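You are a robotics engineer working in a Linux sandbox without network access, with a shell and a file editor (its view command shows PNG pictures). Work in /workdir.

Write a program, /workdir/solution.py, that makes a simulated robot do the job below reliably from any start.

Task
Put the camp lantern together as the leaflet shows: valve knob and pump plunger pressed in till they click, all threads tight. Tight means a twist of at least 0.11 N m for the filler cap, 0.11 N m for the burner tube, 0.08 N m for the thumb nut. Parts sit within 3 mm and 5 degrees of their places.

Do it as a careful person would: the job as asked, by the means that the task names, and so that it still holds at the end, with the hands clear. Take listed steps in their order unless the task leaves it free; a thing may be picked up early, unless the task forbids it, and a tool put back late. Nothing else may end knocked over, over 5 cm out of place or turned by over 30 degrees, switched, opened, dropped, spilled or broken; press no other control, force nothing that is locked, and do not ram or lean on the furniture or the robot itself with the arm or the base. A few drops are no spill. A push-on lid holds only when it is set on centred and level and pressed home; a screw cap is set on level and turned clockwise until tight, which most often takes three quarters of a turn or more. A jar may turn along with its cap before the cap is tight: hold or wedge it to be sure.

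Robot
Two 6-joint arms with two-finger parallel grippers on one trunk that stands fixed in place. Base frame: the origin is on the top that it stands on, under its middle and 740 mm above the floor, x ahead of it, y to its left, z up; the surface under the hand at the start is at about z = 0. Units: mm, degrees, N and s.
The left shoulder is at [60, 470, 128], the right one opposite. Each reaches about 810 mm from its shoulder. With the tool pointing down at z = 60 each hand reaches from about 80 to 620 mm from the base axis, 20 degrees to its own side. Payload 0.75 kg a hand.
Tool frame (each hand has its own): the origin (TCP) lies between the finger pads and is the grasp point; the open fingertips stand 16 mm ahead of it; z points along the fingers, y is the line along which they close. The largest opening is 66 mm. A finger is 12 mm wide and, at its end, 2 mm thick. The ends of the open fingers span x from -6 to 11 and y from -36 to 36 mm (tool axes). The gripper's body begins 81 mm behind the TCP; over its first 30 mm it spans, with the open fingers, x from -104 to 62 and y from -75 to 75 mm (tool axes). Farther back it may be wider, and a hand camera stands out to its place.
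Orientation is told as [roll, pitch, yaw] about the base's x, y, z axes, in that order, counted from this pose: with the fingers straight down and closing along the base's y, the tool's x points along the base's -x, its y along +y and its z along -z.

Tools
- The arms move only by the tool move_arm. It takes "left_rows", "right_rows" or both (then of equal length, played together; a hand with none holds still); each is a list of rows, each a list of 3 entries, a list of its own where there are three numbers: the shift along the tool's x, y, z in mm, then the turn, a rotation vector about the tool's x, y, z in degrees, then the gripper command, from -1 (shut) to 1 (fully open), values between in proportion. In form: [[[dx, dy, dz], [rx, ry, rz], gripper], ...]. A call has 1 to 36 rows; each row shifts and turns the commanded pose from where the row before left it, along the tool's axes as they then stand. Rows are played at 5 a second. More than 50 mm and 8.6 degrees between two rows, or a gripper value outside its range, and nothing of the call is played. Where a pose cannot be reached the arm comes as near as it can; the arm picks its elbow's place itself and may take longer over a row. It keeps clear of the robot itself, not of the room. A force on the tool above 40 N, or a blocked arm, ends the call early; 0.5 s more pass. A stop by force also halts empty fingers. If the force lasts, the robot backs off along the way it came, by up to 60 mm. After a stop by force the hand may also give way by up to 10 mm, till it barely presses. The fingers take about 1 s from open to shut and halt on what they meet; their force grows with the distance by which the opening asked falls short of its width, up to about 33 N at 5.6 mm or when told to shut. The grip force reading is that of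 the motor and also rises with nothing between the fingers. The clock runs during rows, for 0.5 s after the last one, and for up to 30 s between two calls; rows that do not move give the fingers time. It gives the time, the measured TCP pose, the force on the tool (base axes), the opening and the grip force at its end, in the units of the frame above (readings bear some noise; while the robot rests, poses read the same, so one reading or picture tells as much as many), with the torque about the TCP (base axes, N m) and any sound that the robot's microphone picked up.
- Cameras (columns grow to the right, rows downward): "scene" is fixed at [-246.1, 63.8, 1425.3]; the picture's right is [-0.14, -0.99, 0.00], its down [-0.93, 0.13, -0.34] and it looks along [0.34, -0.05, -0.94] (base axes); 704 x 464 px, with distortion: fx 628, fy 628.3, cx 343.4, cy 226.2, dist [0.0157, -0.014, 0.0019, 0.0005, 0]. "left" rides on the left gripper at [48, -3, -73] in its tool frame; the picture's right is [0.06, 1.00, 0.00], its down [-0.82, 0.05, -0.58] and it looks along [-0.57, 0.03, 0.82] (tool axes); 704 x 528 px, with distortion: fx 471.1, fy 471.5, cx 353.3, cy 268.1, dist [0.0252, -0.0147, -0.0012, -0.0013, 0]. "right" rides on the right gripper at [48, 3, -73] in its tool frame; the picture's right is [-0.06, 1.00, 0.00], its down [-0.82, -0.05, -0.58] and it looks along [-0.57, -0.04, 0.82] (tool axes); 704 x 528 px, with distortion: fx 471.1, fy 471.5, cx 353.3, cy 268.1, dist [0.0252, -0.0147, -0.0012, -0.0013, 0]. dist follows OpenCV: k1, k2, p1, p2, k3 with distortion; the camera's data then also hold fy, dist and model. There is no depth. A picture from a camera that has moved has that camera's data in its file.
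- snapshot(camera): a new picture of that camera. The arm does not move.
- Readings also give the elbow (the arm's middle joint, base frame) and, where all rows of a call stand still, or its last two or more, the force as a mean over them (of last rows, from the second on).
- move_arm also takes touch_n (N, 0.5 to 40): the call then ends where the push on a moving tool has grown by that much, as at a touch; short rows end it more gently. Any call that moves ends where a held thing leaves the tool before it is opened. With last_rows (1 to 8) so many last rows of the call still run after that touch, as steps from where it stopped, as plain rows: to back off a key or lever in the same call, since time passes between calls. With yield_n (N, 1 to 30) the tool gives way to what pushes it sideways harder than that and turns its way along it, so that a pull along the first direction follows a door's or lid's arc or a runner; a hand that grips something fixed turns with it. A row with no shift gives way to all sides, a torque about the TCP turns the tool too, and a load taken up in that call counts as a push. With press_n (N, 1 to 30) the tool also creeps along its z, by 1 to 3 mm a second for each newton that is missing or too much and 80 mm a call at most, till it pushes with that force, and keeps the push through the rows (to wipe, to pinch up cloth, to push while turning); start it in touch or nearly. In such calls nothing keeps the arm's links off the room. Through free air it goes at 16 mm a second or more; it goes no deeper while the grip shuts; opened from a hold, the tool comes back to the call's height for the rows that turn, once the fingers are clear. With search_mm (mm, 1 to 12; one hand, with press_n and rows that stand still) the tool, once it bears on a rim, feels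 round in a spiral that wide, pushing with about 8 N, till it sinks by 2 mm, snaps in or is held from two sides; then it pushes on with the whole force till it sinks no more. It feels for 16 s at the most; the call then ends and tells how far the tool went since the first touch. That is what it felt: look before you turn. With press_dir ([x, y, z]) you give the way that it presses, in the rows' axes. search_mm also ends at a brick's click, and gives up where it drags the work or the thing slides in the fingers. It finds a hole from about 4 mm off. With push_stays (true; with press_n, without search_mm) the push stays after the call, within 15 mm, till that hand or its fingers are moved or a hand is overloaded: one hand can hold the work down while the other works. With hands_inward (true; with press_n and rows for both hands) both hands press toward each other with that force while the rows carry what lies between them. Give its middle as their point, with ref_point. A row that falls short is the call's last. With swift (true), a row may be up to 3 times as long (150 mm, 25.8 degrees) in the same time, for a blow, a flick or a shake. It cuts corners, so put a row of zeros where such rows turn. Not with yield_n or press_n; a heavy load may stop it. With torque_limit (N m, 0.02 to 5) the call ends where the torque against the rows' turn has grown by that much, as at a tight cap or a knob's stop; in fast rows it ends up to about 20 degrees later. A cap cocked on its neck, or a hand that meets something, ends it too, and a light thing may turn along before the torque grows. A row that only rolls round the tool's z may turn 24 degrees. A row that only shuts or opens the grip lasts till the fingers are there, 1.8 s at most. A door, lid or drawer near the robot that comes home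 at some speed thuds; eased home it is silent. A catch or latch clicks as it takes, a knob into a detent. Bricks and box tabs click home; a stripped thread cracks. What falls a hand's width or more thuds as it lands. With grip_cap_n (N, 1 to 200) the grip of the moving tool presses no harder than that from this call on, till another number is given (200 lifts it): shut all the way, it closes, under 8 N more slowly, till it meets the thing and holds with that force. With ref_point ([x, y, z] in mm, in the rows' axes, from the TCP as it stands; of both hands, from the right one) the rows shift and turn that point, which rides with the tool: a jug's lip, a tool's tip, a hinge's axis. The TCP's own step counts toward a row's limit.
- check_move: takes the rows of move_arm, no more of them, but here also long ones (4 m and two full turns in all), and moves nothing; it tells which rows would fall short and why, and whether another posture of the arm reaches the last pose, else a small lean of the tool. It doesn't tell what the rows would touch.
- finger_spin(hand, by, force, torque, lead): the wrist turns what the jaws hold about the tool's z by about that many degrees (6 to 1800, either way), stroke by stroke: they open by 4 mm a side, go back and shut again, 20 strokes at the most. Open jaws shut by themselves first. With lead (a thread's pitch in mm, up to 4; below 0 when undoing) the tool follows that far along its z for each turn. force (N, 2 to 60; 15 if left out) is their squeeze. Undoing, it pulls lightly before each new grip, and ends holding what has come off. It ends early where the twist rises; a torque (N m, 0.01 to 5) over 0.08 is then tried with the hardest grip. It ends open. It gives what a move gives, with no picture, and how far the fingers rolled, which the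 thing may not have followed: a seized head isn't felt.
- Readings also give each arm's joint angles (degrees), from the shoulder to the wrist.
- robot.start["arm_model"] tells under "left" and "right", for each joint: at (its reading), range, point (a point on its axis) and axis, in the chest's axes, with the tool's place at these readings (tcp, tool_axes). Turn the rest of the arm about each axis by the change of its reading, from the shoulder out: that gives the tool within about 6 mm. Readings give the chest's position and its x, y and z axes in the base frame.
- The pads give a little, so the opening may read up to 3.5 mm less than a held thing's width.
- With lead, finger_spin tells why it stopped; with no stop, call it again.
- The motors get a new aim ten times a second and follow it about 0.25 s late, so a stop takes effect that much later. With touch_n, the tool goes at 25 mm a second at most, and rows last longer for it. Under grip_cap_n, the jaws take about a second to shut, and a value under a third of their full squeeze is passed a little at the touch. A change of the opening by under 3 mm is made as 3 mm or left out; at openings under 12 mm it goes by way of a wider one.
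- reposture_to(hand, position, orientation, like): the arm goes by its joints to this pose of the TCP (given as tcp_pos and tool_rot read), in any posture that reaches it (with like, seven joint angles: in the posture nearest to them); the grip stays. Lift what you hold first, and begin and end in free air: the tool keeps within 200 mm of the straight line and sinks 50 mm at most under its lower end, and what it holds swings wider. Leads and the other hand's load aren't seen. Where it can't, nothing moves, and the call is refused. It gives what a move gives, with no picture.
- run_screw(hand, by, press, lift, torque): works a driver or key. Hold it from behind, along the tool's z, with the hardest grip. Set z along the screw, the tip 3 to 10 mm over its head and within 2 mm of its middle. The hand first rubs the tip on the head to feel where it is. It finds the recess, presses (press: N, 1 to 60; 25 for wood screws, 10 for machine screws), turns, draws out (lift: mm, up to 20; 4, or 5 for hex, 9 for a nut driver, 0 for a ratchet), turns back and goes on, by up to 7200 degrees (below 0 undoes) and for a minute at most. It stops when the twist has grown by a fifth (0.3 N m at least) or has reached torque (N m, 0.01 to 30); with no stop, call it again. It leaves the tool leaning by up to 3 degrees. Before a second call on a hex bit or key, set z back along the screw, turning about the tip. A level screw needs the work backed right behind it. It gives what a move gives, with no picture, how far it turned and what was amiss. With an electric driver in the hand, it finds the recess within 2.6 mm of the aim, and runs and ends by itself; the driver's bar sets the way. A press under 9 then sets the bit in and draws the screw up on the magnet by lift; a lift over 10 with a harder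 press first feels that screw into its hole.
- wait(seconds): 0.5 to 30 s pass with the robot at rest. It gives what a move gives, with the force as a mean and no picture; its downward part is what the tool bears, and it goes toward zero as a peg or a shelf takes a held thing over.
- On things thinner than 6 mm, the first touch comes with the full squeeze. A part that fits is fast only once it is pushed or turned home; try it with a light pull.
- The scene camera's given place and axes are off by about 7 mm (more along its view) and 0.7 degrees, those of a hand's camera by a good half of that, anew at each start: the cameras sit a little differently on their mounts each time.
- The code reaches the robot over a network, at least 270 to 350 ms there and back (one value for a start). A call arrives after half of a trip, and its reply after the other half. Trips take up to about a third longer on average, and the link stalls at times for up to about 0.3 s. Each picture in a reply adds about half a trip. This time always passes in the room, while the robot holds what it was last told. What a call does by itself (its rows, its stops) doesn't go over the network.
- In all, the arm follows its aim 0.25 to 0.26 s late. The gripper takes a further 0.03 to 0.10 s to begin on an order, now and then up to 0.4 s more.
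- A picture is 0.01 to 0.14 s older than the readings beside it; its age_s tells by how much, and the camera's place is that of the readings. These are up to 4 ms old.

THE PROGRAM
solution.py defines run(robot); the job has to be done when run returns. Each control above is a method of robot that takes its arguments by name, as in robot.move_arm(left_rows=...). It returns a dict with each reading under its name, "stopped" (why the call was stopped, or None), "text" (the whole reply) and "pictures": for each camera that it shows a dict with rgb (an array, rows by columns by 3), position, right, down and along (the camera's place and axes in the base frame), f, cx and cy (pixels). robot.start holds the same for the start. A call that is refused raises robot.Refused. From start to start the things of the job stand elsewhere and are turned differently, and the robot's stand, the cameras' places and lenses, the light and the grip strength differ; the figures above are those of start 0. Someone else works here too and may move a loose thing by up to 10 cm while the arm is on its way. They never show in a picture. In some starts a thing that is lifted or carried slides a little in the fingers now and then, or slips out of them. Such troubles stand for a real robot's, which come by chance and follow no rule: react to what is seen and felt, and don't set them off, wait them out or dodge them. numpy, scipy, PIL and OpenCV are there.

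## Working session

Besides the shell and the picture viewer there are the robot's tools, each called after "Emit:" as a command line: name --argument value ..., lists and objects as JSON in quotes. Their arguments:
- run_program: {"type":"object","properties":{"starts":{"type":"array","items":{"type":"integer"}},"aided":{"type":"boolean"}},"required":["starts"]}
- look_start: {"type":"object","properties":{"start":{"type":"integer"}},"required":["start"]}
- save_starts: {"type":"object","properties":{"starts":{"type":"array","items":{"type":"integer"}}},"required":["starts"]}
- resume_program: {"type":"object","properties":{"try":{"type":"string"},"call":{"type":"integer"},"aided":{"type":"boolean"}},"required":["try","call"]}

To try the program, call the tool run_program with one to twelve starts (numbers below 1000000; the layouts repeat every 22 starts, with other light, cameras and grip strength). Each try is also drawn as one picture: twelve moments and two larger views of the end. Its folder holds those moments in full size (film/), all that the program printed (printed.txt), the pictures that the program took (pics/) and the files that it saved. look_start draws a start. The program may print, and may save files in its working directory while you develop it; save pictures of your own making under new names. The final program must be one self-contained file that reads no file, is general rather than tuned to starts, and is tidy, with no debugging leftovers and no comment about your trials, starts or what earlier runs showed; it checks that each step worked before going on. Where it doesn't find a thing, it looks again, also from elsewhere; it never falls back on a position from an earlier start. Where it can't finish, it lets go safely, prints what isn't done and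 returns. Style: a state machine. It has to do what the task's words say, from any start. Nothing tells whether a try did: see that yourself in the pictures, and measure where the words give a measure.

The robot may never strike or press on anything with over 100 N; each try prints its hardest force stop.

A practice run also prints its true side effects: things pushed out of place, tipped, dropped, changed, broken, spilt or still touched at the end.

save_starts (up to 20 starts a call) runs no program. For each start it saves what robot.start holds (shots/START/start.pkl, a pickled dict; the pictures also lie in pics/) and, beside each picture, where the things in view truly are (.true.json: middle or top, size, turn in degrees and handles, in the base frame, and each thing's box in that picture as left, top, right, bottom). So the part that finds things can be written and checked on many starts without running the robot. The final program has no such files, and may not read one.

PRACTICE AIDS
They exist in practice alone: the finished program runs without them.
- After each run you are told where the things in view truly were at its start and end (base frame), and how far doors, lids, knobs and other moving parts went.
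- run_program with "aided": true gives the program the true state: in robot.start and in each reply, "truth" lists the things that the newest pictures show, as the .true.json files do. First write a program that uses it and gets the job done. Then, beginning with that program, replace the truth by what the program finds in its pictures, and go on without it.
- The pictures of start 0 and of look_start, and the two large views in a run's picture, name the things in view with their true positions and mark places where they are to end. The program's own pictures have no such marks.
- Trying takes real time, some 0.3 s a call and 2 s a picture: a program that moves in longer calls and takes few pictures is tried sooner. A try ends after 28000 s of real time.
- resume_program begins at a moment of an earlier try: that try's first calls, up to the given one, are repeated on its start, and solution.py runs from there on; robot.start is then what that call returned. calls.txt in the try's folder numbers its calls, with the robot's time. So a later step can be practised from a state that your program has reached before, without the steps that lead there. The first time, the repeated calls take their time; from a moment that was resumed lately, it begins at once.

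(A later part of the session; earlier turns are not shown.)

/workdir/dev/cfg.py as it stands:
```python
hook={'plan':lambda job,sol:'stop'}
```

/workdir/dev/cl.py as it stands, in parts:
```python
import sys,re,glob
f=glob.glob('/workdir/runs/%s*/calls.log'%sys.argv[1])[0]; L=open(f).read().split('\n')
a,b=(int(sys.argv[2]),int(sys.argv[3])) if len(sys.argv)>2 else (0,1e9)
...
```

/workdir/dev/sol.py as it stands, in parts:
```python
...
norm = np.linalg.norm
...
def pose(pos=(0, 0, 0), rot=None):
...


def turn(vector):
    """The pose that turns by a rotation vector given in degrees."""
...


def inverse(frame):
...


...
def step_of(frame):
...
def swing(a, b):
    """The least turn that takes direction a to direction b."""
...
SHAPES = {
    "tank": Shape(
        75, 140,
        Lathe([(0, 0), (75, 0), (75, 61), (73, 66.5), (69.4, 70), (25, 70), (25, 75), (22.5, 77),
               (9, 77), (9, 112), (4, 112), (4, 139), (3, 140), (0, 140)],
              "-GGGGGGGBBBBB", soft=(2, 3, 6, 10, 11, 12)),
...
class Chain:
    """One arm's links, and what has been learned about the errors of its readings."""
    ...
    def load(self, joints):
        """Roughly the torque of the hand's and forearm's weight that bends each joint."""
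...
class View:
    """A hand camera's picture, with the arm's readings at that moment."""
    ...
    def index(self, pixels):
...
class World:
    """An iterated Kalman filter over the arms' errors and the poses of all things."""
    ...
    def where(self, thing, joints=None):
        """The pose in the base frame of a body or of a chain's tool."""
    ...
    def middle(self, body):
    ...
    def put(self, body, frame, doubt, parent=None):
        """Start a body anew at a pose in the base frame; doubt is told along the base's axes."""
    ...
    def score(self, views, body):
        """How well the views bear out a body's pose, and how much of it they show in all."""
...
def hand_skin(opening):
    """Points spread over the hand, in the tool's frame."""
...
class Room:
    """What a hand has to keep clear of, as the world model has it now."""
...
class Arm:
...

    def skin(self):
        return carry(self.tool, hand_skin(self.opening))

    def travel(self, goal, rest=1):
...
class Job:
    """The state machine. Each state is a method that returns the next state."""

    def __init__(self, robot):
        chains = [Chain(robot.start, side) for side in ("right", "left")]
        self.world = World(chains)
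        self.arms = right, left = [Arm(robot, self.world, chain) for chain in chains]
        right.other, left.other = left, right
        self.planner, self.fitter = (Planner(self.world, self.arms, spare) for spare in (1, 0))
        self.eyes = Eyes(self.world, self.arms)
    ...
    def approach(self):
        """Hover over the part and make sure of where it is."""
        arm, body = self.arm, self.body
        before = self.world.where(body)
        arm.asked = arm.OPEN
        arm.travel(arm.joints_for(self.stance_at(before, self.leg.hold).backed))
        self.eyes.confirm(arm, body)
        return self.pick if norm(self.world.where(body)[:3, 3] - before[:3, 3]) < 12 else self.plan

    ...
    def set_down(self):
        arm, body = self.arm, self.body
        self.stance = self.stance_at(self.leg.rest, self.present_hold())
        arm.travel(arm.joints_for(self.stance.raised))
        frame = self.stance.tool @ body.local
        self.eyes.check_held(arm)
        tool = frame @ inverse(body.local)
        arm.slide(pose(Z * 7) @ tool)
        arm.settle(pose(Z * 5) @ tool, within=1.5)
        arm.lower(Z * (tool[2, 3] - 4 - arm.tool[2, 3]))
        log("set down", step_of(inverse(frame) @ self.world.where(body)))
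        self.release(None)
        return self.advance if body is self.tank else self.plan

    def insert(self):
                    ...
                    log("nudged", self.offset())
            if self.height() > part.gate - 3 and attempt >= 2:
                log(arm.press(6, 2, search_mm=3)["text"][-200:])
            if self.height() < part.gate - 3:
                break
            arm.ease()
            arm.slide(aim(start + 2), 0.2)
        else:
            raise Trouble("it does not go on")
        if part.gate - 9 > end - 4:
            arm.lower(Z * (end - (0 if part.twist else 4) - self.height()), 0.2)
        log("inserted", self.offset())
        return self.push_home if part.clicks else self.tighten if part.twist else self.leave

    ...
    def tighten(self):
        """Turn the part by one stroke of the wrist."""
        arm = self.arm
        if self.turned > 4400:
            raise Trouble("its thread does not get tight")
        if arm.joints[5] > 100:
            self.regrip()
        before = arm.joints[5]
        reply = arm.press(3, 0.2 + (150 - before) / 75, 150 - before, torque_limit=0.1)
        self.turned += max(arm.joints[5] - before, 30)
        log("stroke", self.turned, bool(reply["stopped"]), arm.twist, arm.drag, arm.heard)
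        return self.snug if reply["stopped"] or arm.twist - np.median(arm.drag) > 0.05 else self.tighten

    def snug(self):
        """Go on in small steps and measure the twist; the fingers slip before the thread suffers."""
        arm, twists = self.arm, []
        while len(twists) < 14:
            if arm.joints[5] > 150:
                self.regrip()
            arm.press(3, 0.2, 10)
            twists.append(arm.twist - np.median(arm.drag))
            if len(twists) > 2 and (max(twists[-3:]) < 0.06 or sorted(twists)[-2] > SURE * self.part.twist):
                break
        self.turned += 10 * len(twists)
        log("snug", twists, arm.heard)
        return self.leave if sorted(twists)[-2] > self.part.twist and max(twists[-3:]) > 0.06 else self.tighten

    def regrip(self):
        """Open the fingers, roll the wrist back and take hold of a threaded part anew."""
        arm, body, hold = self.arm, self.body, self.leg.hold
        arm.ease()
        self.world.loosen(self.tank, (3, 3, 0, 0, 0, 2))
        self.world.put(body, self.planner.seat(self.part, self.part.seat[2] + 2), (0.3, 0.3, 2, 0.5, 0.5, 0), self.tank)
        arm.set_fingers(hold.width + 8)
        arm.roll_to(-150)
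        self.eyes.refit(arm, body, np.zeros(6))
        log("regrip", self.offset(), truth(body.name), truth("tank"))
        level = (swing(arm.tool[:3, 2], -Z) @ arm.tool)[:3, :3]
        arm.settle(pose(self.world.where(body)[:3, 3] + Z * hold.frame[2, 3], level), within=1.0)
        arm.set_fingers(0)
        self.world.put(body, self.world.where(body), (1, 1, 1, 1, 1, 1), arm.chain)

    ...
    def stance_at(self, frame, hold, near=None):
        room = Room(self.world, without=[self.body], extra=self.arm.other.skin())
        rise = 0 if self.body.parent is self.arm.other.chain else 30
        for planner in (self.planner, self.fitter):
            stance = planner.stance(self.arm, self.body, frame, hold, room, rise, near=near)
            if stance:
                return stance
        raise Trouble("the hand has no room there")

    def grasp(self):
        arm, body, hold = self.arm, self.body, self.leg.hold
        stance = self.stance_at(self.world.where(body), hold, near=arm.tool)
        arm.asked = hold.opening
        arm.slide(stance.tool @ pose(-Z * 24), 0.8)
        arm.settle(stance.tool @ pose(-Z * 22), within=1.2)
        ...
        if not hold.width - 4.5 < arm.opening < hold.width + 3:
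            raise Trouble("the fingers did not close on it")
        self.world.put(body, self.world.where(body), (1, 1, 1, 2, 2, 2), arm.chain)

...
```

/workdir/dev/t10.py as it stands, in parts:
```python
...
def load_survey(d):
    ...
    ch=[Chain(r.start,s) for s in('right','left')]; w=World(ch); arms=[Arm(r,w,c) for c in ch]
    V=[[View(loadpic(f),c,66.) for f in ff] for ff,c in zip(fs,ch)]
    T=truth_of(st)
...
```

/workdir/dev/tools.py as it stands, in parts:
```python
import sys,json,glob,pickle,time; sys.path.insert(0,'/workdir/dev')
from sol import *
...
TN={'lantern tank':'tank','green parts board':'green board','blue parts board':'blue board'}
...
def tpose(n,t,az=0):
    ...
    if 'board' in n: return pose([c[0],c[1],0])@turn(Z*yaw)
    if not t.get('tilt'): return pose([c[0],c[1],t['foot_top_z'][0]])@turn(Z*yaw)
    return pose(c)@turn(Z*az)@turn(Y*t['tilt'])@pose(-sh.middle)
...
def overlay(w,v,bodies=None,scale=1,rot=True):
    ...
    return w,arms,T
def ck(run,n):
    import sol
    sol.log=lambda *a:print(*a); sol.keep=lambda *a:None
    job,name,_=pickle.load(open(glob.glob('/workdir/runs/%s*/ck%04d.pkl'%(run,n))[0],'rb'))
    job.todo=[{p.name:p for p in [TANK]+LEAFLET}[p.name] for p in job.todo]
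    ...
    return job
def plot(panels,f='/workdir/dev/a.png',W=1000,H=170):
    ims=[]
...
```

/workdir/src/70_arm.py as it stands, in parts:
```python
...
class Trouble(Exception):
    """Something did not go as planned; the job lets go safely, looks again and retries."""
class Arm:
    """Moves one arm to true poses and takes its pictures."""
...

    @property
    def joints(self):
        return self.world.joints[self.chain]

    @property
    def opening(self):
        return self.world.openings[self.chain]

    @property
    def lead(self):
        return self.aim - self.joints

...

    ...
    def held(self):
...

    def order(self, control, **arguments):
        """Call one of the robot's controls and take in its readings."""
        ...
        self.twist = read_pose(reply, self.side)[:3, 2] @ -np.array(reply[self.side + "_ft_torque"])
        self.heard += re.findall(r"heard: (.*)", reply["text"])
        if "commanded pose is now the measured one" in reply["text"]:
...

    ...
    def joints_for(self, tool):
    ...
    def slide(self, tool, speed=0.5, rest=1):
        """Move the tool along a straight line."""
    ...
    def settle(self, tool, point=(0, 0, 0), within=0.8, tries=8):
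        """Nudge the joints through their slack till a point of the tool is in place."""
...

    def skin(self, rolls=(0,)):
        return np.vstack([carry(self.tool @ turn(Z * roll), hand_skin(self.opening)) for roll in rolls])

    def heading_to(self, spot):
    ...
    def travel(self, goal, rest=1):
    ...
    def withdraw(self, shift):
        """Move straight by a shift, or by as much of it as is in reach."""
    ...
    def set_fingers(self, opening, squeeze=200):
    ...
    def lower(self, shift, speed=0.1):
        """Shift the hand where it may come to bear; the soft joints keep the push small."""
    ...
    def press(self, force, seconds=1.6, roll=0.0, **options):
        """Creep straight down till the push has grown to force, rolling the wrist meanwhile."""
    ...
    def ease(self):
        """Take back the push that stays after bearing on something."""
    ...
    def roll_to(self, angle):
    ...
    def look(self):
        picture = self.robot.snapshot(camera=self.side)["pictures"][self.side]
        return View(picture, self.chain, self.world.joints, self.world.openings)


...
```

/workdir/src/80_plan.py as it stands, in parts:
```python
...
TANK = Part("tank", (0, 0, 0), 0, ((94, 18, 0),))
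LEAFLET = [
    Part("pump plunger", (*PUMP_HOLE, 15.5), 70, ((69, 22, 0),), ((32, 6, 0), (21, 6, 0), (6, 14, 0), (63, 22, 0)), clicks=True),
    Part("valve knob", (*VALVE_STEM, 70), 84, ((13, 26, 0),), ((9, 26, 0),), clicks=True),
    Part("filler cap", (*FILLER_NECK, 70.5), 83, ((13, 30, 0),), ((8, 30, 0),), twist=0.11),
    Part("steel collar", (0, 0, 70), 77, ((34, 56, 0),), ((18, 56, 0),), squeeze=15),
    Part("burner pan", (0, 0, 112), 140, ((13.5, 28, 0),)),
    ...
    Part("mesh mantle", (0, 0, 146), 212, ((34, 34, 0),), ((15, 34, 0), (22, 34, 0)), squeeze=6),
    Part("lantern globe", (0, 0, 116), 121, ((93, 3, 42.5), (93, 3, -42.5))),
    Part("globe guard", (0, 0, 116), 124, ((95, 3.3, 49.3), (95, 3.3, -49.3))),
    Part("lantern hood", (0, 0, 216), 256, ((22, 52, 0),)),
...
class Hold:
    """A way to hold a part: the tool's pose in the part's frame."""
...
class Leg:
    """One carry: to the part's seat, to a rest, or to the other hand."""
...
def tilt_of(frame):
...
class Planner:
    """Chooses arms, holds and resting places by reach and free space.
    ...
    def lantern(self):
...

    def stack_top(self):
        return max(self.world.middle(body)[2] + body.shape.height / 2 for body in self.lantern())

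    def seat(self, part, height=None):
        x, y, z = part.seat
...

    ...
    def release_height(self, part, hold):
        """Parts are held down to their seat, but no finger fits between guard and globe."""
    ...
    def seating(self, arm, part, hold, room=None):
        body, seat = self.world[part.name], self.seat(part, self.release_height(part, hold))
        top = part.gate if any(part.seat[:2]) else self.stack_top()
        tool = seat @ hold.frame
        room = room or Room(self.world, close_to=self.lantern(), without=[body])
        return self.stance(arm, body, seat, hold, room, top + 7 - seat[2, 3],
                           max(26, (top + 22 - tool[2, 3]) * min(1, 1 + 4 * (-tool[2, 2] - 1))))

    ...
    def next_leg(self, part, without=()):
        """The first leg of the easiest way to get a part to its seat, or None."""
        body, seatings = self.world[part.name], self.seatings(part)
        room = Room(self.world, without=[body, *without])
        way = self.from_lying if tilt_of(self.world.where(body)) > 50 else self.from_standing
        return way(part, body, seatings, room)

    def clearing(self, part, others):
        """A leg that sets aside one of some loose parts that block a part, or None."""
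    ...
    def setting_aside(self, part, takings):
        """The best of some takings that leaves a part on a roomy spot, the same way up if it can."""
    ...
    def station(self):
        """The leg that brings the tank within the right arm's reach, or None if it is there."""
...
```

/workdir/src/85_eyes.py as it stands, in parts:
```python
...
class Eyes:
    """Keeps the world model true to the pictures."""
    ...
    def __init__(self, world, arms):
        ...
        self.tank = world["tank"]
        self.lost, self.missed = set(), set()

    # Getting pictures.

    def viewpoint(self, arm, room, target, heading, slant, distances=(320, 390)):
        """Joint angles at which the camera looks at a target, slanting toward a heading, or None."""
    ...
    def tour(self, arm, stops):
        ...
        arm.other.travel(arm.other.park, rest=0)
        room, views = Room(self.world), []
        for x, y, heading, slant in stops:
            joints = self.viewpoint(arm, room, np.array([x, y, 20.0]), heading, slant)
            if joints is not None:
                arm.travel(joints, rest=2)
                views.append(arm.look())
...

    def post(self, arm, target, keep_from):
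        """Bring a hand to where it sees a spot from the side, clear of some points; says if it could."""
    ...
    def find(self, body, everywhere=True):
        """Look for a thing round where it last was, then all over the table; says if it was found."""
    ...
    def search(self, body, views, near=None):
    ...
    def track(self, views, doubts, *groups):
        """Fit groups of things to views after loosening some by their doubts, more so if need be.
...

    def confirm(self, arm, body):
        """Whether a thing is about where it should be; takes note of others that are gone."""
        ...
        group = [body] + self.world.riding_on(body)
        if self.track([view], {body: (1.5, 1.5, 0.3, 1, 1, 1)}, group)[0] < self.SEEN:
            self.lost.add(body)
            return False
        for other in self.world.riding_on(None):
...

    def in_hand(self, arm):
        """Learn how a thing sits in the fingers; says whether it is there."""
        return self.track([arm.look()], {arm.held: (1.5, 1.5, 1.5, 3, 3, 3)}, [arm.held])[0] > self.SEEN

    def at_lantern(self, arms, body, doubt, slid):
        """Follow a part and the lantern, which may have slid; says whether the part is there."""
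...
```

```bash
cd /workdir; cat > src/90_job.py <<'E'
# ----------------------------------------------------------------------- the job

class Job:
    """The state machine. Each state is a method that returns the next state."""

    MOST_TROUBLES, MOST_PLANS = 7, 20       # for one part
    MOST_TURN = 4400                        # degrees, for one thread
    SURE = 1.8                              # threads are tightened to this many times their twist

    def __init__(self, robot):
        chains = [Chain(robot.start, side) for side in ("right", "left")]
        self.world = World(chains)
        self.arms = right, left = [Arm(robot, self.world, chain) for chain in chains]
        right.other, left.other = left, right
        self.planner, self.fitter = (Planner(self.world, self.arms, spare) for spare in (1, 0))
        self.eyes = Eyes(self.world, self.arms)
        self.tank = self.world["tank"]
        self.todo = [TANK] + LEAFLET
        self.begin_part()

    def begin_part(self):
        self.leg = self.stance = None
        self.watchers = []
        self.troubles = self.plans = self.turned = 0
        self.fast = False       # the part has clicked, or its thread is tight

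    @property
    def part(self):
        return self.leg.part if self.leg else self.todo[0]

    @property
    def body(self):
        return self.world[self.part.name]

    @property
    def arm(self):
        return self.leg.arm

    def run(self, state):
        while state:
            try:
                state = state()
            except Trouble as trouble:
                print(f"{self.todo[0].name if self.todo else 'at the end'}: {trouble}")
                self.troubles += 1
                state = self.recover if self.troubles <= self.MOST_TROUBLES else self.give_up

    # States: getting a part.

    def survey(self):
        self.eyes.survey()
        return self.plan

    def plan(self):
        """Find what is missing and choose the next carry."""
        if not self.todo:
            return self.inspect
        if not self.tank.known:
            return self.survey
        self.plans += 1
        if self.plans > self.MOST_PLANS:
            return self.give_up
        part, needed = self.todo[0], [self.tank, self.world[self.todo[0].name]]
        for body in self.world.bodies.values():
            if body in self.eyes.lost or (body in needed and not body.known):
                if not self.eyes.find(body, everywhere=body in needed) and body in needed:
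                    self.eyes.lost.add(body)
                    raise Trouble(f"the {body.name} is not to be seen")
        if self.leg and self.arm.held:
            return self.unload if self.troubles % 3 == 0 else self.deliver
        if part is TANK:
            self.leg = self.planner.station()
            return self.approach if self.leg else self.advance
        self.leg = next(filter(None, (planner.next_leg(part) or planner.clearing(part, self.todo[1:])
                                      for planner in (self.planner, self.fitter))), None)
        if self.leg is None:
            self.eyes.lost.add(self.body)
            raise Trouble("no hand can take it where it lies")
        log("leg", self.part.name, self.arm.side, self.leg.cost, step_of(self.leg.hold.frame),
            "rest" if self.leg.rest is None else self.leg.rest[:3, 3], bool(self.leg.onward))
        return self.approach

    def approach(self):
        """Hover over the part and make sure of where it is."""
        arm, body = self.arm, self.body
        before = self.world.middle(body)
        arm.other.travel(arm.other.park, rest=0)
        arm.asked, self.watchers = arm.OPEN, [arm]
        arm.travel(arm.joints_for(self.stance_at(arm, self.world.where(body), self.leg.hold).backed))
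        if not self.eyes.confirm(arm, body) or self.eyes.lost or norm(self.world.middle(body) - before) > 12:
            return self.plan
        return self.push_home if self.part.clicks and self.entered() else self.pick

    def pick(self):
        arm, body = self.arm, self.body
        entered, mounted = self.entered(), body.parent is self.tank
        self.grasp(arm, self.leg.hold)
        if entered and self.part.twist:
            return self.tighten
        rise = 14 if body is self.tank else 30
        if mounted:
            rise = max(10, self.planner.clear_height(self.part) - self.height())
        arm.slide(pose(Z * rise) @ arm.tool, 0.4)
        return self.deliver

    def deliver(self):
        self.arm.other.travel(self.arm.other.park, rest=0)
        self.check_hold(self.arm)
        if self.leg.onward:
            return self.hand_over
        return self.carry if self.leg.rest is None else self.set_down

    def hand_over(self):
        giver, taker, body, onward = self.arm, self.arm.other, self.body, self.leg.onward
        meeting = self.fitter.meeting(body, replace(self.leg, hold=self.present_hold()), onward)
        if meeting is None:
            return self.unload
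        giver.travel(giver.joints_for(meeting.tool))
        self.check_hold(giver)
        taker.asked = taker.OPEN
        taker.travel(taker.joints_for(self.stance_at(taker, self.world.where(body), onward.hold).backed))
        if not self.eyes.confirm(taker, body):
            self.eyes.lost.discard(body)
            raise Trouble("the other hand does not see it")
        self.grasp(taker, onward.hold)
        opening, self.leg = self.leg.hold.opening, onward
        giver.set_fingers(min(opening + 8, giver.OPEN))
        giver.slide(giver.tool @ pose(-Z * 60))
        return self.deliver

    def unload(self):
        """Choose a rest for a part that is of no use as it is held."""
        self.leg = self.fitter.setting_aside(
            self.part, [Leg(self.part, self.arm, self.present_hold(), 0)]) or self.leg
        if self.leg.rest is None:
            raise Trouble("there is no place to put it down")
        return self.set_down

    def set_down(self):
        arm, body, rest = self.arm, self.body, self.leg.rest
        self.stance = self.stance_at(arm, rest, self.present_hold(), arm.tool if body is self.tank else None)
        frame = self.stance.tool @ body.local
        arm.travel(arm.joints_for(self.stance.raised))
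        self.check_hold(arm)
        tool = frame @ inverse(body.local)
        arm.slide(pose(Z * 7) @ tool)
        arm.settle(pose(Z * 5) @ tool, within=1.5)
        arm.lower(Z * (tool[2, 3] - 4 - arm.tool[2, 3]))
        log("set down", step_of(inverse(frame) @ self.world.where(body)))
        self.release(None, frame, (2, 2, 0.05, 0.02, 0.02, 2))
        self.eyes.confirm(arm, body)
        return self.plan

    # States: fitting a part.

    def carry(self):
        """Bring the part over its place, and the free hand to where it can watch."""
        arm, part = self.arm, self.part
        self.stance = self.fitter.seating(arm, part, self.present_hold())
        if self.stance is None:
            return self.unload
        arm.travel(arm.joints_for(self.stance.raised))
        swept = np.vstack([carry(tool @ turn(Z * roll), hand_skin(arm.OPEN))
                           for tool in (self.stance.tool, self.stance.raised, self.stance.backed)
                           for roll in (range(0, 360, 30) if part.twist else (0,))])
        posted = self.eyes.post(arm.other, self.planner.seat(part, part.gate - 20)[:3, 3], swept)
        self.watchers = [arm, arm.other] if posted else [arm]
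        return self.insert

    def insert(self):
        """Line the part up with its place and lower it; where it bears on a rim, lift it and try again."""
        arm, body, part = self.arm, self.body, self.part
        spin = (self.stance.tool @ body.local)[:3, :3]
        end = self.planner.release_height(part, self.present_hold())
        start = max(part.gate, end) + 4
        arm.heard = []
        self.watch(shifted=1.5, slid=1)
        if self.height() > start + 10:
            self.align(spin, self.height(), 1.6)
            arm.slide(self.tool_for(spin, start + 4))
        for attempt in range(5):
            self.align(spin, start, 0.9)
            if end > part.gate:
                arm.slide(self.tool_for(spin, end), 0.1)
                return self.leave
            if self.enter(spin, feel=attempt >= 2):
                break
            arm.ease()
            arm.slide(self.tool_for(spin, start + 2), 0.2)
            self.watch(shifted=0.7, slid=1.5)
        else:
            raise Trouble("it does not go on")
        if part.gate - 9 > end - 4:
            arm.lower(Z * (end - (0 if part.twist else 4) - self.height()), 0.2)
        log("inserted", self.offset(), truth(body.name), truth("tank"))
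        return self.tighten if part.twist else self.leave

    def leave(self):
        self.release(self.tank, self.world.where(self.body), (1.5, 1.5, 1.5, 2, 2, 2))
        return self.push_home if self.part.clicks else self.check

    def push_home(self):
        """Press on the part's top with the shut fingertips till it clicks."""
        arm, body = self.arm, self.body
        if not self.eyes.at_lantern(self.watchers, body, (0.3, 0.3, 1, 0.5, 0.5, 0), 2) or not self.entered():
            return self.check
        top = carry(self.world.where(body), Z * body.shape.height)
        tool = pose(top + Z * 20, (swing(arm.tool[:3, 2], -Z) @ arm.tool)[:3, :3])
        if not arm.clicked:
            arm.slide(pose(Z * 6) @ tool)
            arm.set_fingers(0, 10)
            arm.settle(tool, within=1.2)
            for force in (10, 20, 30):
                arm.press(force, 2.4)
                log(force, arm.tool[:3, 3] - top, arm.heard)
                if arm.clicked:
                    break
            arm.press(1, 2)
            arm.ease()
            arm.slide(pose(Z * 25) @ tool)
            arm.set_fingers(arm.OPEN)
        self.fast = arm.clicked
        return self.check

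    def tighten(self):
        """Turn the part by one stroke of the wrist."""
        arm = self.arm
        if self.turned > self.MOST_TURN:
            self.turned = 1
            raise Trouble("its thread does not get tight")
        if arm.joints[5] > 100:
            self.regrip()
        before = arm.joints[5]
        reply = arm.press(3, 0.2 + (150 - before) / 75, 150 - before, torque_limit=0.1)
        self.turned += max(arm.joints[5] - before, 30)
        log("stroke", self.turned, bool(reply["stopped"]), arm.twist, np.median(arm.drag), arm.heard)
        return self.snug if reply["stopped"] or arm.net_twist > 0.05 else self.tighten

    def snug(self):
        """Go on in small steps and measure the twist; the fingers slip before the thread suffers."""
        arm, twists = self.arm, []
        while len(twists) < 14:
            if arm.joints[5] > 150:
                self.regrip()
            arm.press(3, 0.2, 10)
            twists.append(arm.net_twist)
            if len(twists) > 2 and (max(twists[-3:]) < 0.06 or sorted(twists)[-2] > self.SURE * self.part.twist):
                break
        self.turned += 10 * len(twists)
        log("snug", twists, arm.heard)
        self.fast = sorted(twists)[-2] > self.part.twist and max(twists[-3:]) > 0.06
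        return self.leave if self.fast else self.tighten

    def check(self):
        """See that the part sits in its place, and has clicked or is tight."""
        world, body, part = self.world, self.body, self.part
        left_at = world.where(body)
        world.put(body, self.planner.seat(part), (0.3, 0.3, 0, 0.3, 0.3, 0), self.tank)
        play = 1.5 if part.name in ("lantern globe", "globe guard") else 0.2
        if not self.eyes.at_lantern(self.watchers, body, (play, play, 2, 1, 1, 0), 3):
            world.put(body, left_at, np.zeros(6), self.tank)
            if not self.eyes.at_lantern(self.watchers, body, (2, 2, 3, 3, 3, 0), 3):
                world.put(body, left_at, np.zeros(6))
                self.eyes.lost.add(body)
                raise Trouble("it is not on the lantern")
        log("checked", self.offset(), truth(body.name), truth("tank"))
        if not self.seated(part):
            raise Trouble("it does not sit in its place")
        if (part.clicks or part.twist) and not self.fast:
            raise Trouble("it has not clicked" if part.clicks else "it is not tight")
        return self.advance

    def advance(self):
        self.todo.pop(0)
        self.begin_part()
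        return self.plan

    # States: trouble, and the end.

    def recover(self):
        """Bring the hands clear, and see what they still hold."""
        for arm in self.arms:
            arm.ease()
        for arm in sorted(self.arms, key=lambda arm: arm.held is not None):
            if arm.held and self.turned and self.entered():
                self.world.put(self.body, self.world.where(self.body), (2, 2, 2, 2, 2, 0), self.tank)
            elif arm.held:
                arm.rest(5)
                if arm.opening < max(1, self.leg.hold.width - 5) or not self.eyes.in_hand(arm):
                    self.eyes.write_off(arm.held)
            if arm.held:
                if norm(self.offset()[:2]) < 30 and self.height() < self.planner.clear_height(self.part):
                    arm.withdraw(Z * (self.planner.clear_height(self.part) - self.height()))
            elif arm.asked < arm.OPEN:
                arm.set_fingers(min(max(arm.opening + 10, arm.asked), arm.OPEN))
                arm.withdraw(-55 * arm.tool[:3, 2])
                arm.set_fingers(arm.OPEN)
        return self.plan

    def give_up(self):
        """Put down what is held, bring the hands clear and say what is left."""
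        steps = [self.recover, lambda: self.leg and self.arm.held and self.unload()()]
        for step in steps + [functools.partial(arm.travel, arm.park) for arm in self.arms]:
            try:
                step()
            except Trouble as trouble:
                print(f"while letting go: {trouble}")
        if self.todo:
            print("Not done:", ", ".join(part.name for part in self.todo if part is not TANK))

    def inspect(self):
        """Look the finished lantern over from both sides."""
        for arm in self.arms:
            arm.travel(arm.park, rest=0)
        views = [arm.look() for arm in self.arms
                 if self.eyes.post(arm, self.world.middle(self.tank) + Z * 70, arm.other.skin())]
        self.eyes.track(views, {self.tank: (2, 2, 0, 0, 0, 2)}, self.planner.lantern())
        amiss = [part.name for part in LEAFLET for score, seen in [self.world.score(views, self.world[part.name])]
                 if seen > 0.6 and score < 0.15]
        log("inspect", [(part.name[-5:], self.world.score(views, self.world[part.name])) for part in LEAFLET])
        print("Not in its place any more: " + ", ".join(amiss) if amiss else "The lantern is put together.")
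        return self.finish

    def finish(self):
        for arm in self.arms:
            arm.travel(arm.park)

    # Holding and letting go.

    def stance_at(self, arm, frame, hold, near=None):
        body = self.body
        room = Room(self.world, self.planner.lantern() if body.parent is self.tank else (), [body], arm.other.skin())
        rise = 0 if body.parent is arm.other.chain else 30
        for planner in (self.planner, self.fitter):
            stance = planner.stance(arm, body, frame, hold, room, rise, near=near)
            if stance:
                return stance
        raise Trouble("the hand has no room there")

    def grasp(self, arm, hold):
        body = self.body
        self.stance = self.stance_at(arm, self.world.where(body), hold, arm.tool)
        own = inverse(self.world.where(body)) @ self.stance.tool
        arm.asked = hold.opening
        arm.slide(self.stance.tool @ pose(-Z * 26), 0.8, rest=2)
        if not self.eyes.confirm(arm, body, 0.4):
            raise Trouble("it is gone from under the hand")
        tool = self.world.where(body) @ own
        arm.settle(tool @ pose(-Z * 22), within=1.2)
        arm.slide(tool @ pose(-Z * 2), 0.3)
        arm.settle(tool, within=0.8)
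        arm.set_fingers(0, self.part.squeeze)
        log("gripped", arm.opening, step_of(inverse(tool) @ arm.tool))
        if not max(0.8, hold.width - 4.5) < arm.opening < hold.width + 3:
            if not body.held:
                self.eyes.lost.add(body)
            raise Trouble("the fingers did not close on it")
        self.world.put(body, self.world.where(body), (1, 1, 1, 2, 2, 2), arm.chain)

    def check_hold(self, arm):
        if not self.eyes.in_hand(arm):
            raise Trouble("it is not in the fingers as it should be")

    def present_hold(self):
        return Hold(inverse(self.body.local), self.leg.hold.width)

    def regrip(self):
        """Open the fingers, roll the wrist back and take hold of a threaded part anew."""
        arm, body, hold = self.arm, self.body, self.leg.hold
        arm.ease()
        self.world.put(body, self.planner.seat(self.part, self.part.seat[2] + 2), (0.3, 0.3, 0, 0.3, 0.3, 0), self.tank)
        arm.set_fingers(hold.width + 8)
        arm.roll_to(-150)
        if not self.eyes.at_lantern(self.watchers, body, (0, 0, 2, 0.5, 0.5, 0), 2):
            self.eyes.write_off(body)
            raise Trouble("it has not taken on its thread")
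        log("regrip", self.offset(), truth(body.name), truth("tank"))
        level = (swing(arm.tool[:3, 2], -Z) @ arm.tool)[:3, :3]
        arm.settle(pose(self.world.where(body)[:3, 3] + Z * hold.frame[2, 3], level), within=1.0)
        arm.set_fingers(0)
        self.world.put(body, self.world.where(body), (1, 1, 1, 1, 1, 1), arm.chain)

    def release(self, parent, frame, doubt):
        arm = self.arm
        arm.ease()
        self.world.put(self.body, frame, doubt, parent)
        arm.set_fingers(self.leg.hold.opening)
        arm.withdraw(-norm(self.stance.backed[:3, 3] - self.stance.tool[:3, 3]) * arm.tool[:3, 2])
        arm.set_fingers(arm.OPEN)

    # Lining a part up with its seat.

    def offset(self, part=None):
        """A part's shift from its seat, and its tilt."""
        part = part or self.part
        frame = self.world.where(self.world[part.name])
        return np.r_[frame[:3, 3] - self.planner.seat(part)[:3, 3], tilt_of(frame)]

    def height(self):
        return self.part.seat[2] + self.offset()[2]

    def entered(self):
        return self.part is not TANK and norm(self.offset()[:2]) < 6 and self.height() < self.part.gate - 3

    def seated(self, part):
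        offset = self.offset(part)
        return norm(offset[:2]) < 4 and abs(offset[2]) < 2.8 and offset[3] < 5

    def tool_for(self, spin, height):
        return pose(self.planner.seat(self.part, height)[:3, 3], spin) @ inverse(self.body.local)

    def watch(self, shifted, slid):
        """Look at the held part, which may have shifted in the fingers, and at the lantern."""
        if not self.eyes.at_lantern(self.watchers, self.body, shifted * np.array((1, 1, 1, 2, 2, 2)), slid):
            raise Trouble("it is not in the fingers as it should be")

    def align(self, spin, height, within):
        for _ in range(3):
            self.arm.settle(self.tool_for(spin, height), self.body.local[:3, 3], 0.8 * within)
            self.watch(shifted=0.3, slid=0.3)
            log("aligned", self.offset())
            if norm(self.offset()[:2]) < 1.2 * within:
                return

    def enter(self, spin, feel):
        """Lower the part past the rim of its place; says whether it went."""
        arm, gate = self.arm, self.part.gate
        arm.lower(Z * (gate - 9 - self.height()) - self.offset()[:3] * [0.5, 0.5, 0])
        log("lowered", self.offset())
        for _ in range(3):
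            if self.height() > gate - 3:
                arm.settle(self.tool_for(spin, gate), self.body.local[:3, 3], 0.3, tries=1)
                log("nudged", self.offset())
        if self.height() > gate - 3 and feel:
            log(arm.press(6, 2, search_mm=3)["text"][-100:])
        return self.height() < gate - 3


def run(robot):
    job = Job(robot)
    job.run(job.survey)
E
python - <<'E'
def sub(p,*pairs):
    s=open(p).read()
    for a,b in pairs:
        assert s.count(a)==1,(p,a,s.count(a))
        s=s.replace(a,b)
    open(p,'w').write(s)
sub('src/70_arm.py',
('''    def order(self''','''    @property
    def clicked(self):
        return any(re.search("snap|click", sound) for sound in self.heard)

    @property
    def net_twist(self):
        """The twist about the tool's z beyond the wrist's own friction."""
        return self.twist - np.median(self.drag)

    def order(self'''),
('''    def skin(self, rolls=(0,)):
        return np.vstack([carry(self.tool @ turn(Z * roll), hand_skin(self.opening)) for roll in rolls])
''','''    def skin(self):
        return carry(self.tool, hand_skin(self.opening))
'''),
('''        picture = self.robot.snapshot(camera=self.side)["pictures"][self.side]
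        return View(picture,''','''        reply = self.robot.snapshot(camera=self.side)
        self.heard += re.findall(r"heard: (.*)", reply["text"])
        return View(reply["pictures"][self.side],'''))
sub('src/80_plan.py',
('''    def seat(self, part, height=None):''','''    def clear_height(self, part):
        """The height of a part's origin at which it is clear of the lantern."""
        return 7 + (part.gate if any(part.seat[:2]) else self.stack_top(self.world[part.name]))

    def seat(self, part, height=None):'''),
('''    def stack_top(self):
        return max(self.world.middle(body)[2] + body.shape.height / 2 for body in self.lantern())
''','''    def stack_top(self, but):
        return max(self.world.middle(body)[2] + body.shape.height / 2 for body in self.lantern() if body is not but)
'''),
('''        top = part.gate if any(part.seat[:2]) else self.stack_top()
        tool = seat @ hold.frame
''','''        top, tool = self.clear_height(part), seat @ hold.frame
'''),
('''room, top + 7 - seat[2, 3],
                           max(26, (top + 22 - tool''','''room, top - seat[2, 3],
                           max(26, (top + 15 - tool'''),
('''        room = Room(self.world, without=[body, *without])
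''','''        room = Room(self.world, self.lantern() if body.parent is self.tank else (), [body, *without])
'''))
sub('src/85_eyes.py',
('''    def confirm(self, arm, body):''','''    def confirm(self, arm, body, doubt=1.0):'''),
('''{body: (1.5, 1.5, 0.3, 1, 1, 1)}, group)[0] < self.SEEN:
            self.lost.add(body)
''','''{body: doubt * self.play(body)}, group)[0] < self.SEEN:
            if not body.held:
                self.lost.add(body)
'''),
('''    def confirm(self''','''    def play(self, body):
        """How far a thing may have strayed from its estimate unseen."""
        if body is self.tank:
            return np.array((2, 2, 0, 0, 0, 1.5))
        return np.array((1.5, 1.5, 1.5, 3, 3, 3) if body.held else (1.5, 1.5, 0.3, 1, 1, 2))

    def write_off(self, body):
        """Take a thing for lost, somewhere near the spot under its last place."""
        self.world.put(body, pose(self.world.middle(body) * [1, 1, 0]), np.zeros(6))
        self.lost.add(body)

    def confirm(self'''),
("{arm.held: (1.5, 1.5, 1.5, 3, 3, 3)}","{arm.held: self.play(arm.held)}"),
('''        room, views = Room(self.world), []
        for x, y, heading, slant in stops:
            joints = self.viewpoint(arm, room, np.array([x, y, 20.0]), heading, slant)
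''','''        room, views = Room(self.world), []
        swerve, dip = next(self.variety[arm])
        for x, y, heading, slant in stops:
            joints = self.viewpoint(arm, room, np.array([x, y, 20.0]), heading + swerve, slant + dip)
'''),
('''        self.lost, self.missed = set(), set()
''','''        self.lost, self.missed = set(), set()
        self.variety = {arm: itertools.cycle([(0, 0), (12, 5), (-12, 0), (0, 10), (20, 0)]) for arm in arms}
'''))
sub('src/90_job.py',('''            self.eyes.lost.discard(body)
''',''))
E
sed -i 's/View(loadpic(f),c,66.)/View(loadpic(f),c,{},{c:66.})/' dev/t10.py dev/tools.py
cat > dev/harness.py <<'E'
"""Development wrapper: logging, checkpoints."""
import sys,os,pickle,time,traceback,json,gzip; sys.path.insert(0,'/workdir/dev')
import numpy as np, cv2, sol, tools
from sol import *
CFG={}; exec(open('/workdir/dev/cfg.py').read(),CFG)
class Spy:
    def __init__(s,r): s.r=r; s.start=r.start; s.Refused=r.Refused; s.n=0; s.truth={}; s.clock=0; s.logf=open('calls.log','w'); s.take(r.start)
    def take(s,rep):
        for t in rep.get('truth') or []: s.truth[tools.TN.get(t['name'],t['name'])]=t
        s.clock=rep.get('clock',s.clock)
    def __getattr__(s,k):
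        def f(**a):
            s.n+=1; rep=getattr(s.r,k)(**a); s.take(rep)
            s.logf.write('%d %s %s\n   %s\n'%(s.n,k,{x:(len(y) if 'rows' in x else y) for x,y in a.items()},rep.get('text','').replace('\n',' | ') if k!='snapshot' else '')); s.logf.flush()
            if 'heard' in rep.get('text',''): log('   sound',re.findall(r"heard: (.*)",rep['text']))
            return rep
        return f
SPY=None; LOGF=None
def fmt(x):
    if isinstance(x,(float,np.floating)): return '%.2f'%x
    if isinstance(x,np.ndarray): return '['+' '.join('%.1f'%v for v in x.ravel())+']'
    if isinstance(x,(list,tuple)): return '('+' '.join(map(fmt,x))+')'
    return str(x).replace('\n',' | ')
def log(*a):
    LOGF.write('%4d %5.0fs '%(SPY.n,SPY.clock)+' '.join(map(fmt,a))+'\n'); LOGF.flush()
def keep(w,v):
    if CFG.get('overlay',1): cv2.imwrite('o%04d%s.jpg'%(v.n,v.chain.side[0]),tools.overlay(w,v),[1,80])
def truth(n):
    t=SPY.truth.get(n)
    return t and '%s z%s y%s t%s'%(t['centre'][:2],t['foot_top_z'],t['yaw'],t.get('tilt',0))
sol.truth=truth; sol.log=log; sol.keep=keep
STATES='survey plan approach pick deliver hand_over unload set_down carry insert leave push_home tighten snug unscrew check recover give_up inspect finish'.split()
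def run(robot):
    global SPY,LOGF
    SPY=Spy(robot); LOGF=open('log.txt','w'); t0=time.time()
    look=Arm.look
    def look2(self): v=look(self); v.n=SPY.n; return v
    Arm.look=look2
    if CFG.get('resume'):
        job,name,SPY.n=tools.load_ck('/workdir/runs/%s/ck%04d.pkl'%CFG['resume'])
        for a in job.arms: a.robot=SPY
    else: job,name=Job(SPY),'survey'
    def wrap(n):
        f=getattr(Job,n)
        def g(self):
            if n not in('survey','snug','finish'): tools.save_ck(self,n,SPY.n,'ck%04d.pkl'%SPY.n)
            if n in('plan',) and self.todo and self.todo[0].name==CFG.get('stop'): return None
            if n in CFG.get('hook',{}) and CFG['hook'][n](self,sol)=='stop': return None
            log('==',n,self.todo[0].name if self.todo else '','%.0fs'%(time.time()-t0))
            try: return f(self)
            except Trouble as e: log('!! TROUBLE',e); raise
        setattr(Job,n,g)
    for n in STATES:
        if hasattr(Job,n): wrap(n)
    try: job.run(getattr(job,name))
    except Exception: log(traceback.format_exc()); print(traceback.format_exc()[-400:])
    print('calls',SPY.n,'real %.0f'%(time.time()-t0),'left',[p.name for p in job.todo][:1])
E
python - <<'E'
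p='/workdir/dev/tools.py'; s=open(p).read()
a=s.index('def ck(run,n)'); b=s.index('def plot(')
s=s[:a]+'''import os
class _P(pickle.Pickler):
    def persistent_id(s,o):
        if isinstance(o,Shape): return ('shape',[n for n,x in SHAPES.items() if x is o][0])
        if isinstance(o,Part): return ('part',o.name)
        if type(o).__name__ in('Spy','FakeRobot'): return ('robot',0)
        if isinstance(o,itertools.cycle): return ('cycle',0)
class _U(pickle.Unpickler):
    def persistent_load(s,p):
        return SHAPES[p[1]] if p[0]=='shape' else {q.name:q for q in [TANK]+LEAFLET}[p[1]] if p[0]=='part' else itertools.cycle([(0,0),(12,5),(-12,0)]) if p[0]=='cycle' else None
def save_ck(job,name,n,f):
    if not os.path.exists(f): _P(open(f,'wb')).dump((job,name,n))
def load_ck(f): return _U(open(f,'rb')).load()
def ck(run,n):
    import sol
    sol.log=lambda *a:print(*a); sol.keep=lambda *a:None; sol.truth=lambda n:''
    return load_ck(glob.glob('/workdir/runs/%s/ck%04d.pkl'%(run,n))[0])[0]
'''+s[b:]
open(p,'w').write(s)
E
dev/build.sh; echo > dev/cfg.py; cd dev; python -m pyflakes sol.py 2>&1 | grep -v "'log'\|'keep'\|'truth'" ; export OMP_NUM_THREADS=1 OPENBLAS_NUM_THREADS=1; (python t10.py 021_start20 021_start21 &  python t10.py 021_start17; python t5.py 11 8; wait)
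```

```text
python3.13: No module named pyflakes
021_start17 59s shift [-1.69 -0.08] tank:0.80(yaw 0.3) plun:0.62 knob:0.89 cap:0.80(TILT 14/10) coll:0.76 pan:0.80(OFF [ 2. -2.  1.]) tube:0.79 mant:0.67 glob:0.66 guar:0.75(OFF [ 3. -1.  1.]) hood:0.82 nut:0.65 stan:0.88 boar:0.92 boar:0.90(OFF [ 2. -2.  0.])
021_start20 70s shift [7.53 0.41] tank:0.75(yaw 0.4) plun:0.52 knob:0.87 cap:0.76 coll:0.86 pan:0.75(OFF [ 4. -1.  1.]) tube:0.77 mant:0.54 glob:0.52(OFF [3. 0. 1.]) guar:0.69(OFF [ 4. -0.  0.]) hood:0.75(OFF [ 2. -1. -1.]) nut:0.69 stan:0.83 boar:0.93 boar:0.86(OFF [ 3. -1.  0.])
8 10s tank 474->440 r0 plun:[tube]l(0)>l-90(13)>l+90(6)=>r@32 knob:l(8)>r(1) cap:l(8)>r(2) coll:l-30(9) pan:r(1) tube:l(5)>r(0) mant:r-30(7) glob:r-15(4) guar:r-15(4) hood:r(1) nut:l(9)>r(2)
021_start21 51s shift [-0.1   4.18] tank:0.80(yaw -0.0) plun:0.48 knob:0.88 cap:0.70 coll:0.78 pan:0.86(OFF [-3. -0.  1.]) tube:0.78 mant:0.85 glob:0.65 guar:0.79(OFF [-3. -2.  0.]) hood:0.85 nut:0.65 stan:0.85 boar:0.92 boar:0.91(OFF [-3. -1.  0.])
```

Emit:
run_program --starts '[8,15]' --aided true

```text
start 8: the program ran to its end; ended at 1538 s after 826 calls; force stops 0; side effects: none; picture: runs/022_start8/film.png
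truly, at the start (base frame, mm): lantern tank middle [346.0, -92.0, 70.0], turned 94.0 degrees; steel collar middle [438.0, 264.0, 25.0], turned -179.0 degrees; burner pan middle [309.0, -457.0, 13.0], turned -176.0 degrees; mesh mantle middle [454.0, 63.0, 29.0], turned -174.0 degrees; lantern globe middle [430.0, -285.0, 56.0], turned -90.0 degrees; globe guard middle [451.0, -464.0, 53.0], turned 158.0 degrees; lantern hood middle [234.0, -269.0, 19.0], turned -86.0 degrees; filler cap middle [338.0, 207.0, 16.0], turned -1.0 degrees; valve knob middle [352.0, 139.0, 16.0], turned 140.0 degrees; pump plunger middle [404.0, 131.0, 16.0], turned 7.0 degrees; burner tube middle [410.0, 80.0, 71.0], turned -90.0 degrees; thumb nut middle [275.0, 80.0, 19.0], turned -90.0 degrees; green parts board middle [345.0, 150.0, 12.0], turned -90.0 degrees; lantern leaflet middle [627.0, 141.0, 133.0], turned -89.0 degrees; blue parts board middle [360.0, -360.0, 3.0], turned -90.0 degrees; teal t-shirt middle [619.0, -313.0, 30.0], its own corners (two of the hem, then the upper outer ends) [[627.0, -351.0, 4.0], [572.0, -338.0, 1.0], [615.0, -250.0, 1.0], [685.0, -375.0, 1.0]], the middle of its top edge [661.0, -315.0, 3.0], 20% lying open
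truly, at the end (base frame, mm): lantern tank middle [328.0, -123.0, 70.0], turned 95.0 degrees; steel collar middle [328.0, -124.0, 91.0], turned 33.0 degrees; burner pan middle [328.0, -122.0, 119.0], turned -119.0 degrees; mesh mantle middle [328.0, -123.0, 168.0], turned -1.0 degrees; lantern globe middle [328.0, -122.0, 166.0], turned -53.0 degrees; globe guard middle [328.0, -122.0, 163.0], turned 38.0 degrees; lantern hood middle [328.0, -123.0, 229.0], turned -53.0 degrees; filler cap middle [332.0, -176.0, 80.0], turned -42.0 degrees; valve knob middle [382.0, -119.0, 80.0], turned 97.0 degrees; pump plunger middle [323.0, -70.0, 53.0], turned 94.0 degrees; burner tube middle [328.0, -123.0, 191.0], turned -174.0 degrees; thumb nut middle [328.0, -123.0, 254.0], turned -125.0 degrees; blue parts board middle [360.0, -360.0, 3.0], turned -90.0 degrees; yellow plug middle [222.0, -553.0, 6.0], turned -130.0 degrees; yellow plug middle [222.0, -581.0, 6.0], turned 109.0 degrees; white plug middle [222.0, -601.0, 6.0], turned 129.0 degrees
mesh mantle: the fingers did not close on it
globe guard: the right arm fell short: stopped in row 6 (right hand): the held thing left the tool; the commanded pose is now the measured one
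The lantern is put together.
calls 826 real 2035 left []

start 15: the program ran to its end; ended at 1535 s after 789 calls; force stops 0; side effects: none; picture: runs/022_start15/film.png
truly, at the start (base frame, mm): lantern tank middle [312.0, -78.0, 70.0], turned 156.0 degrees; steel collar middle [405.0, 210.0, 27.0], turned -90.0 degrees; burner pan middle [285.0, -435.0, 13.0], turned -90.0 degrees; mesh mantle middle [506.0, 53.0, 16.0], turned -89.0 degrees; lantern globe middle [446.0, -308.0, 56.0], turned -49.0 degrees; globe guard middle [461.0, -454.0, 53.0], turned 0.0 degrees; lantern hood middle [292.0, -287.0, 19.0], turned -90.0 degrees; filler cap middle [255.0, 136.0, 16.0], turned 75.0 degrees; valve knob middle [343.0, 219.0, 16.0], turned -132.0 degrees; pump plunger middle [368.0, 126.0, 16.0], turned 85.0 degrees; burner tube middle [410.0, 80.0, 71.0], turned -90.0 degrees; thumb nut middle [275.0, 80.0, 19.0], turned -90.0 degrees; green parts board middle [345.0, 150.0, 12.0], turned -90.0 degrees; blue parts board middle [360.0, -360.0, 3.0], turned -90.0 degrees; lantern leaflet middle [623.0, 215.0, 133.0], turned -89.0 degrees; teal t-shirt middle [619.0, -313.0, 30.0], its own corners (two of the hem, then the upper outer ends) [[627.0, -351.0, 4.0], [572.0, -338.0, 1.0], [615.0, -250.0, 1.0], [685.0, -375.0, 1.0]], the middle of its top edge [661.0, -315.0, 3.0], 20% lying open
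truly, at the end (base frame, mm): lantern tank middle [307.0, -83.0, 70.0], turned 154.0 degrees; steel collar middle [307.0, -84.0, 91.0], turned -81.0 degrees; burner pan middle [307.0, -84.0, 119.0], turned -49.0 degrees; mesh mantle middle [307.0, -84.0, 168.0], turned -174.0 degrees; lantern globe middle [308.0, -83.0, 166.0], turned 22.0 degrees; globe guard middle [305.0, -84.0, 163.0], turned 121.0 degrees; lantern hood middle [307.0, -82.0, 229.0], turned -53.0 degrees; filler cap middle [355.0, -106.0, 80.0], turned -7.0 degrees; valve knob middle [330.0, -35.0, 80.0], turned 173.0 degrees; pump plunger middle [259.0, -60.0, 53.0], turned 8.0 degrees; burner tube middle [307.0, -83.0, 191.0], turned -146.0 degrees; thumb nut middle [307.0, -83.0, 254.0], turned 66.0 degrees; blue parts board middle [360.0, -360.0, 3.0], turned -90.0 degrees; yellow plug middle [222.0, -553.0, 6.0], turned -130.0 degrees; yellow plug middle [222.0, -581.0, 6.0], turned 109.0 degrees; white plug middle [222.0, -601.0, 6.0], turned 129.0 degrees
valve knob: the left arm cannot reach a pose
mesh mantle: the hand has no room there
mesh mantle: no hand can take it where it lies
globe guard: it does not sit in its place
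The lantern is put together.
calls 789 real 2101 left []
```

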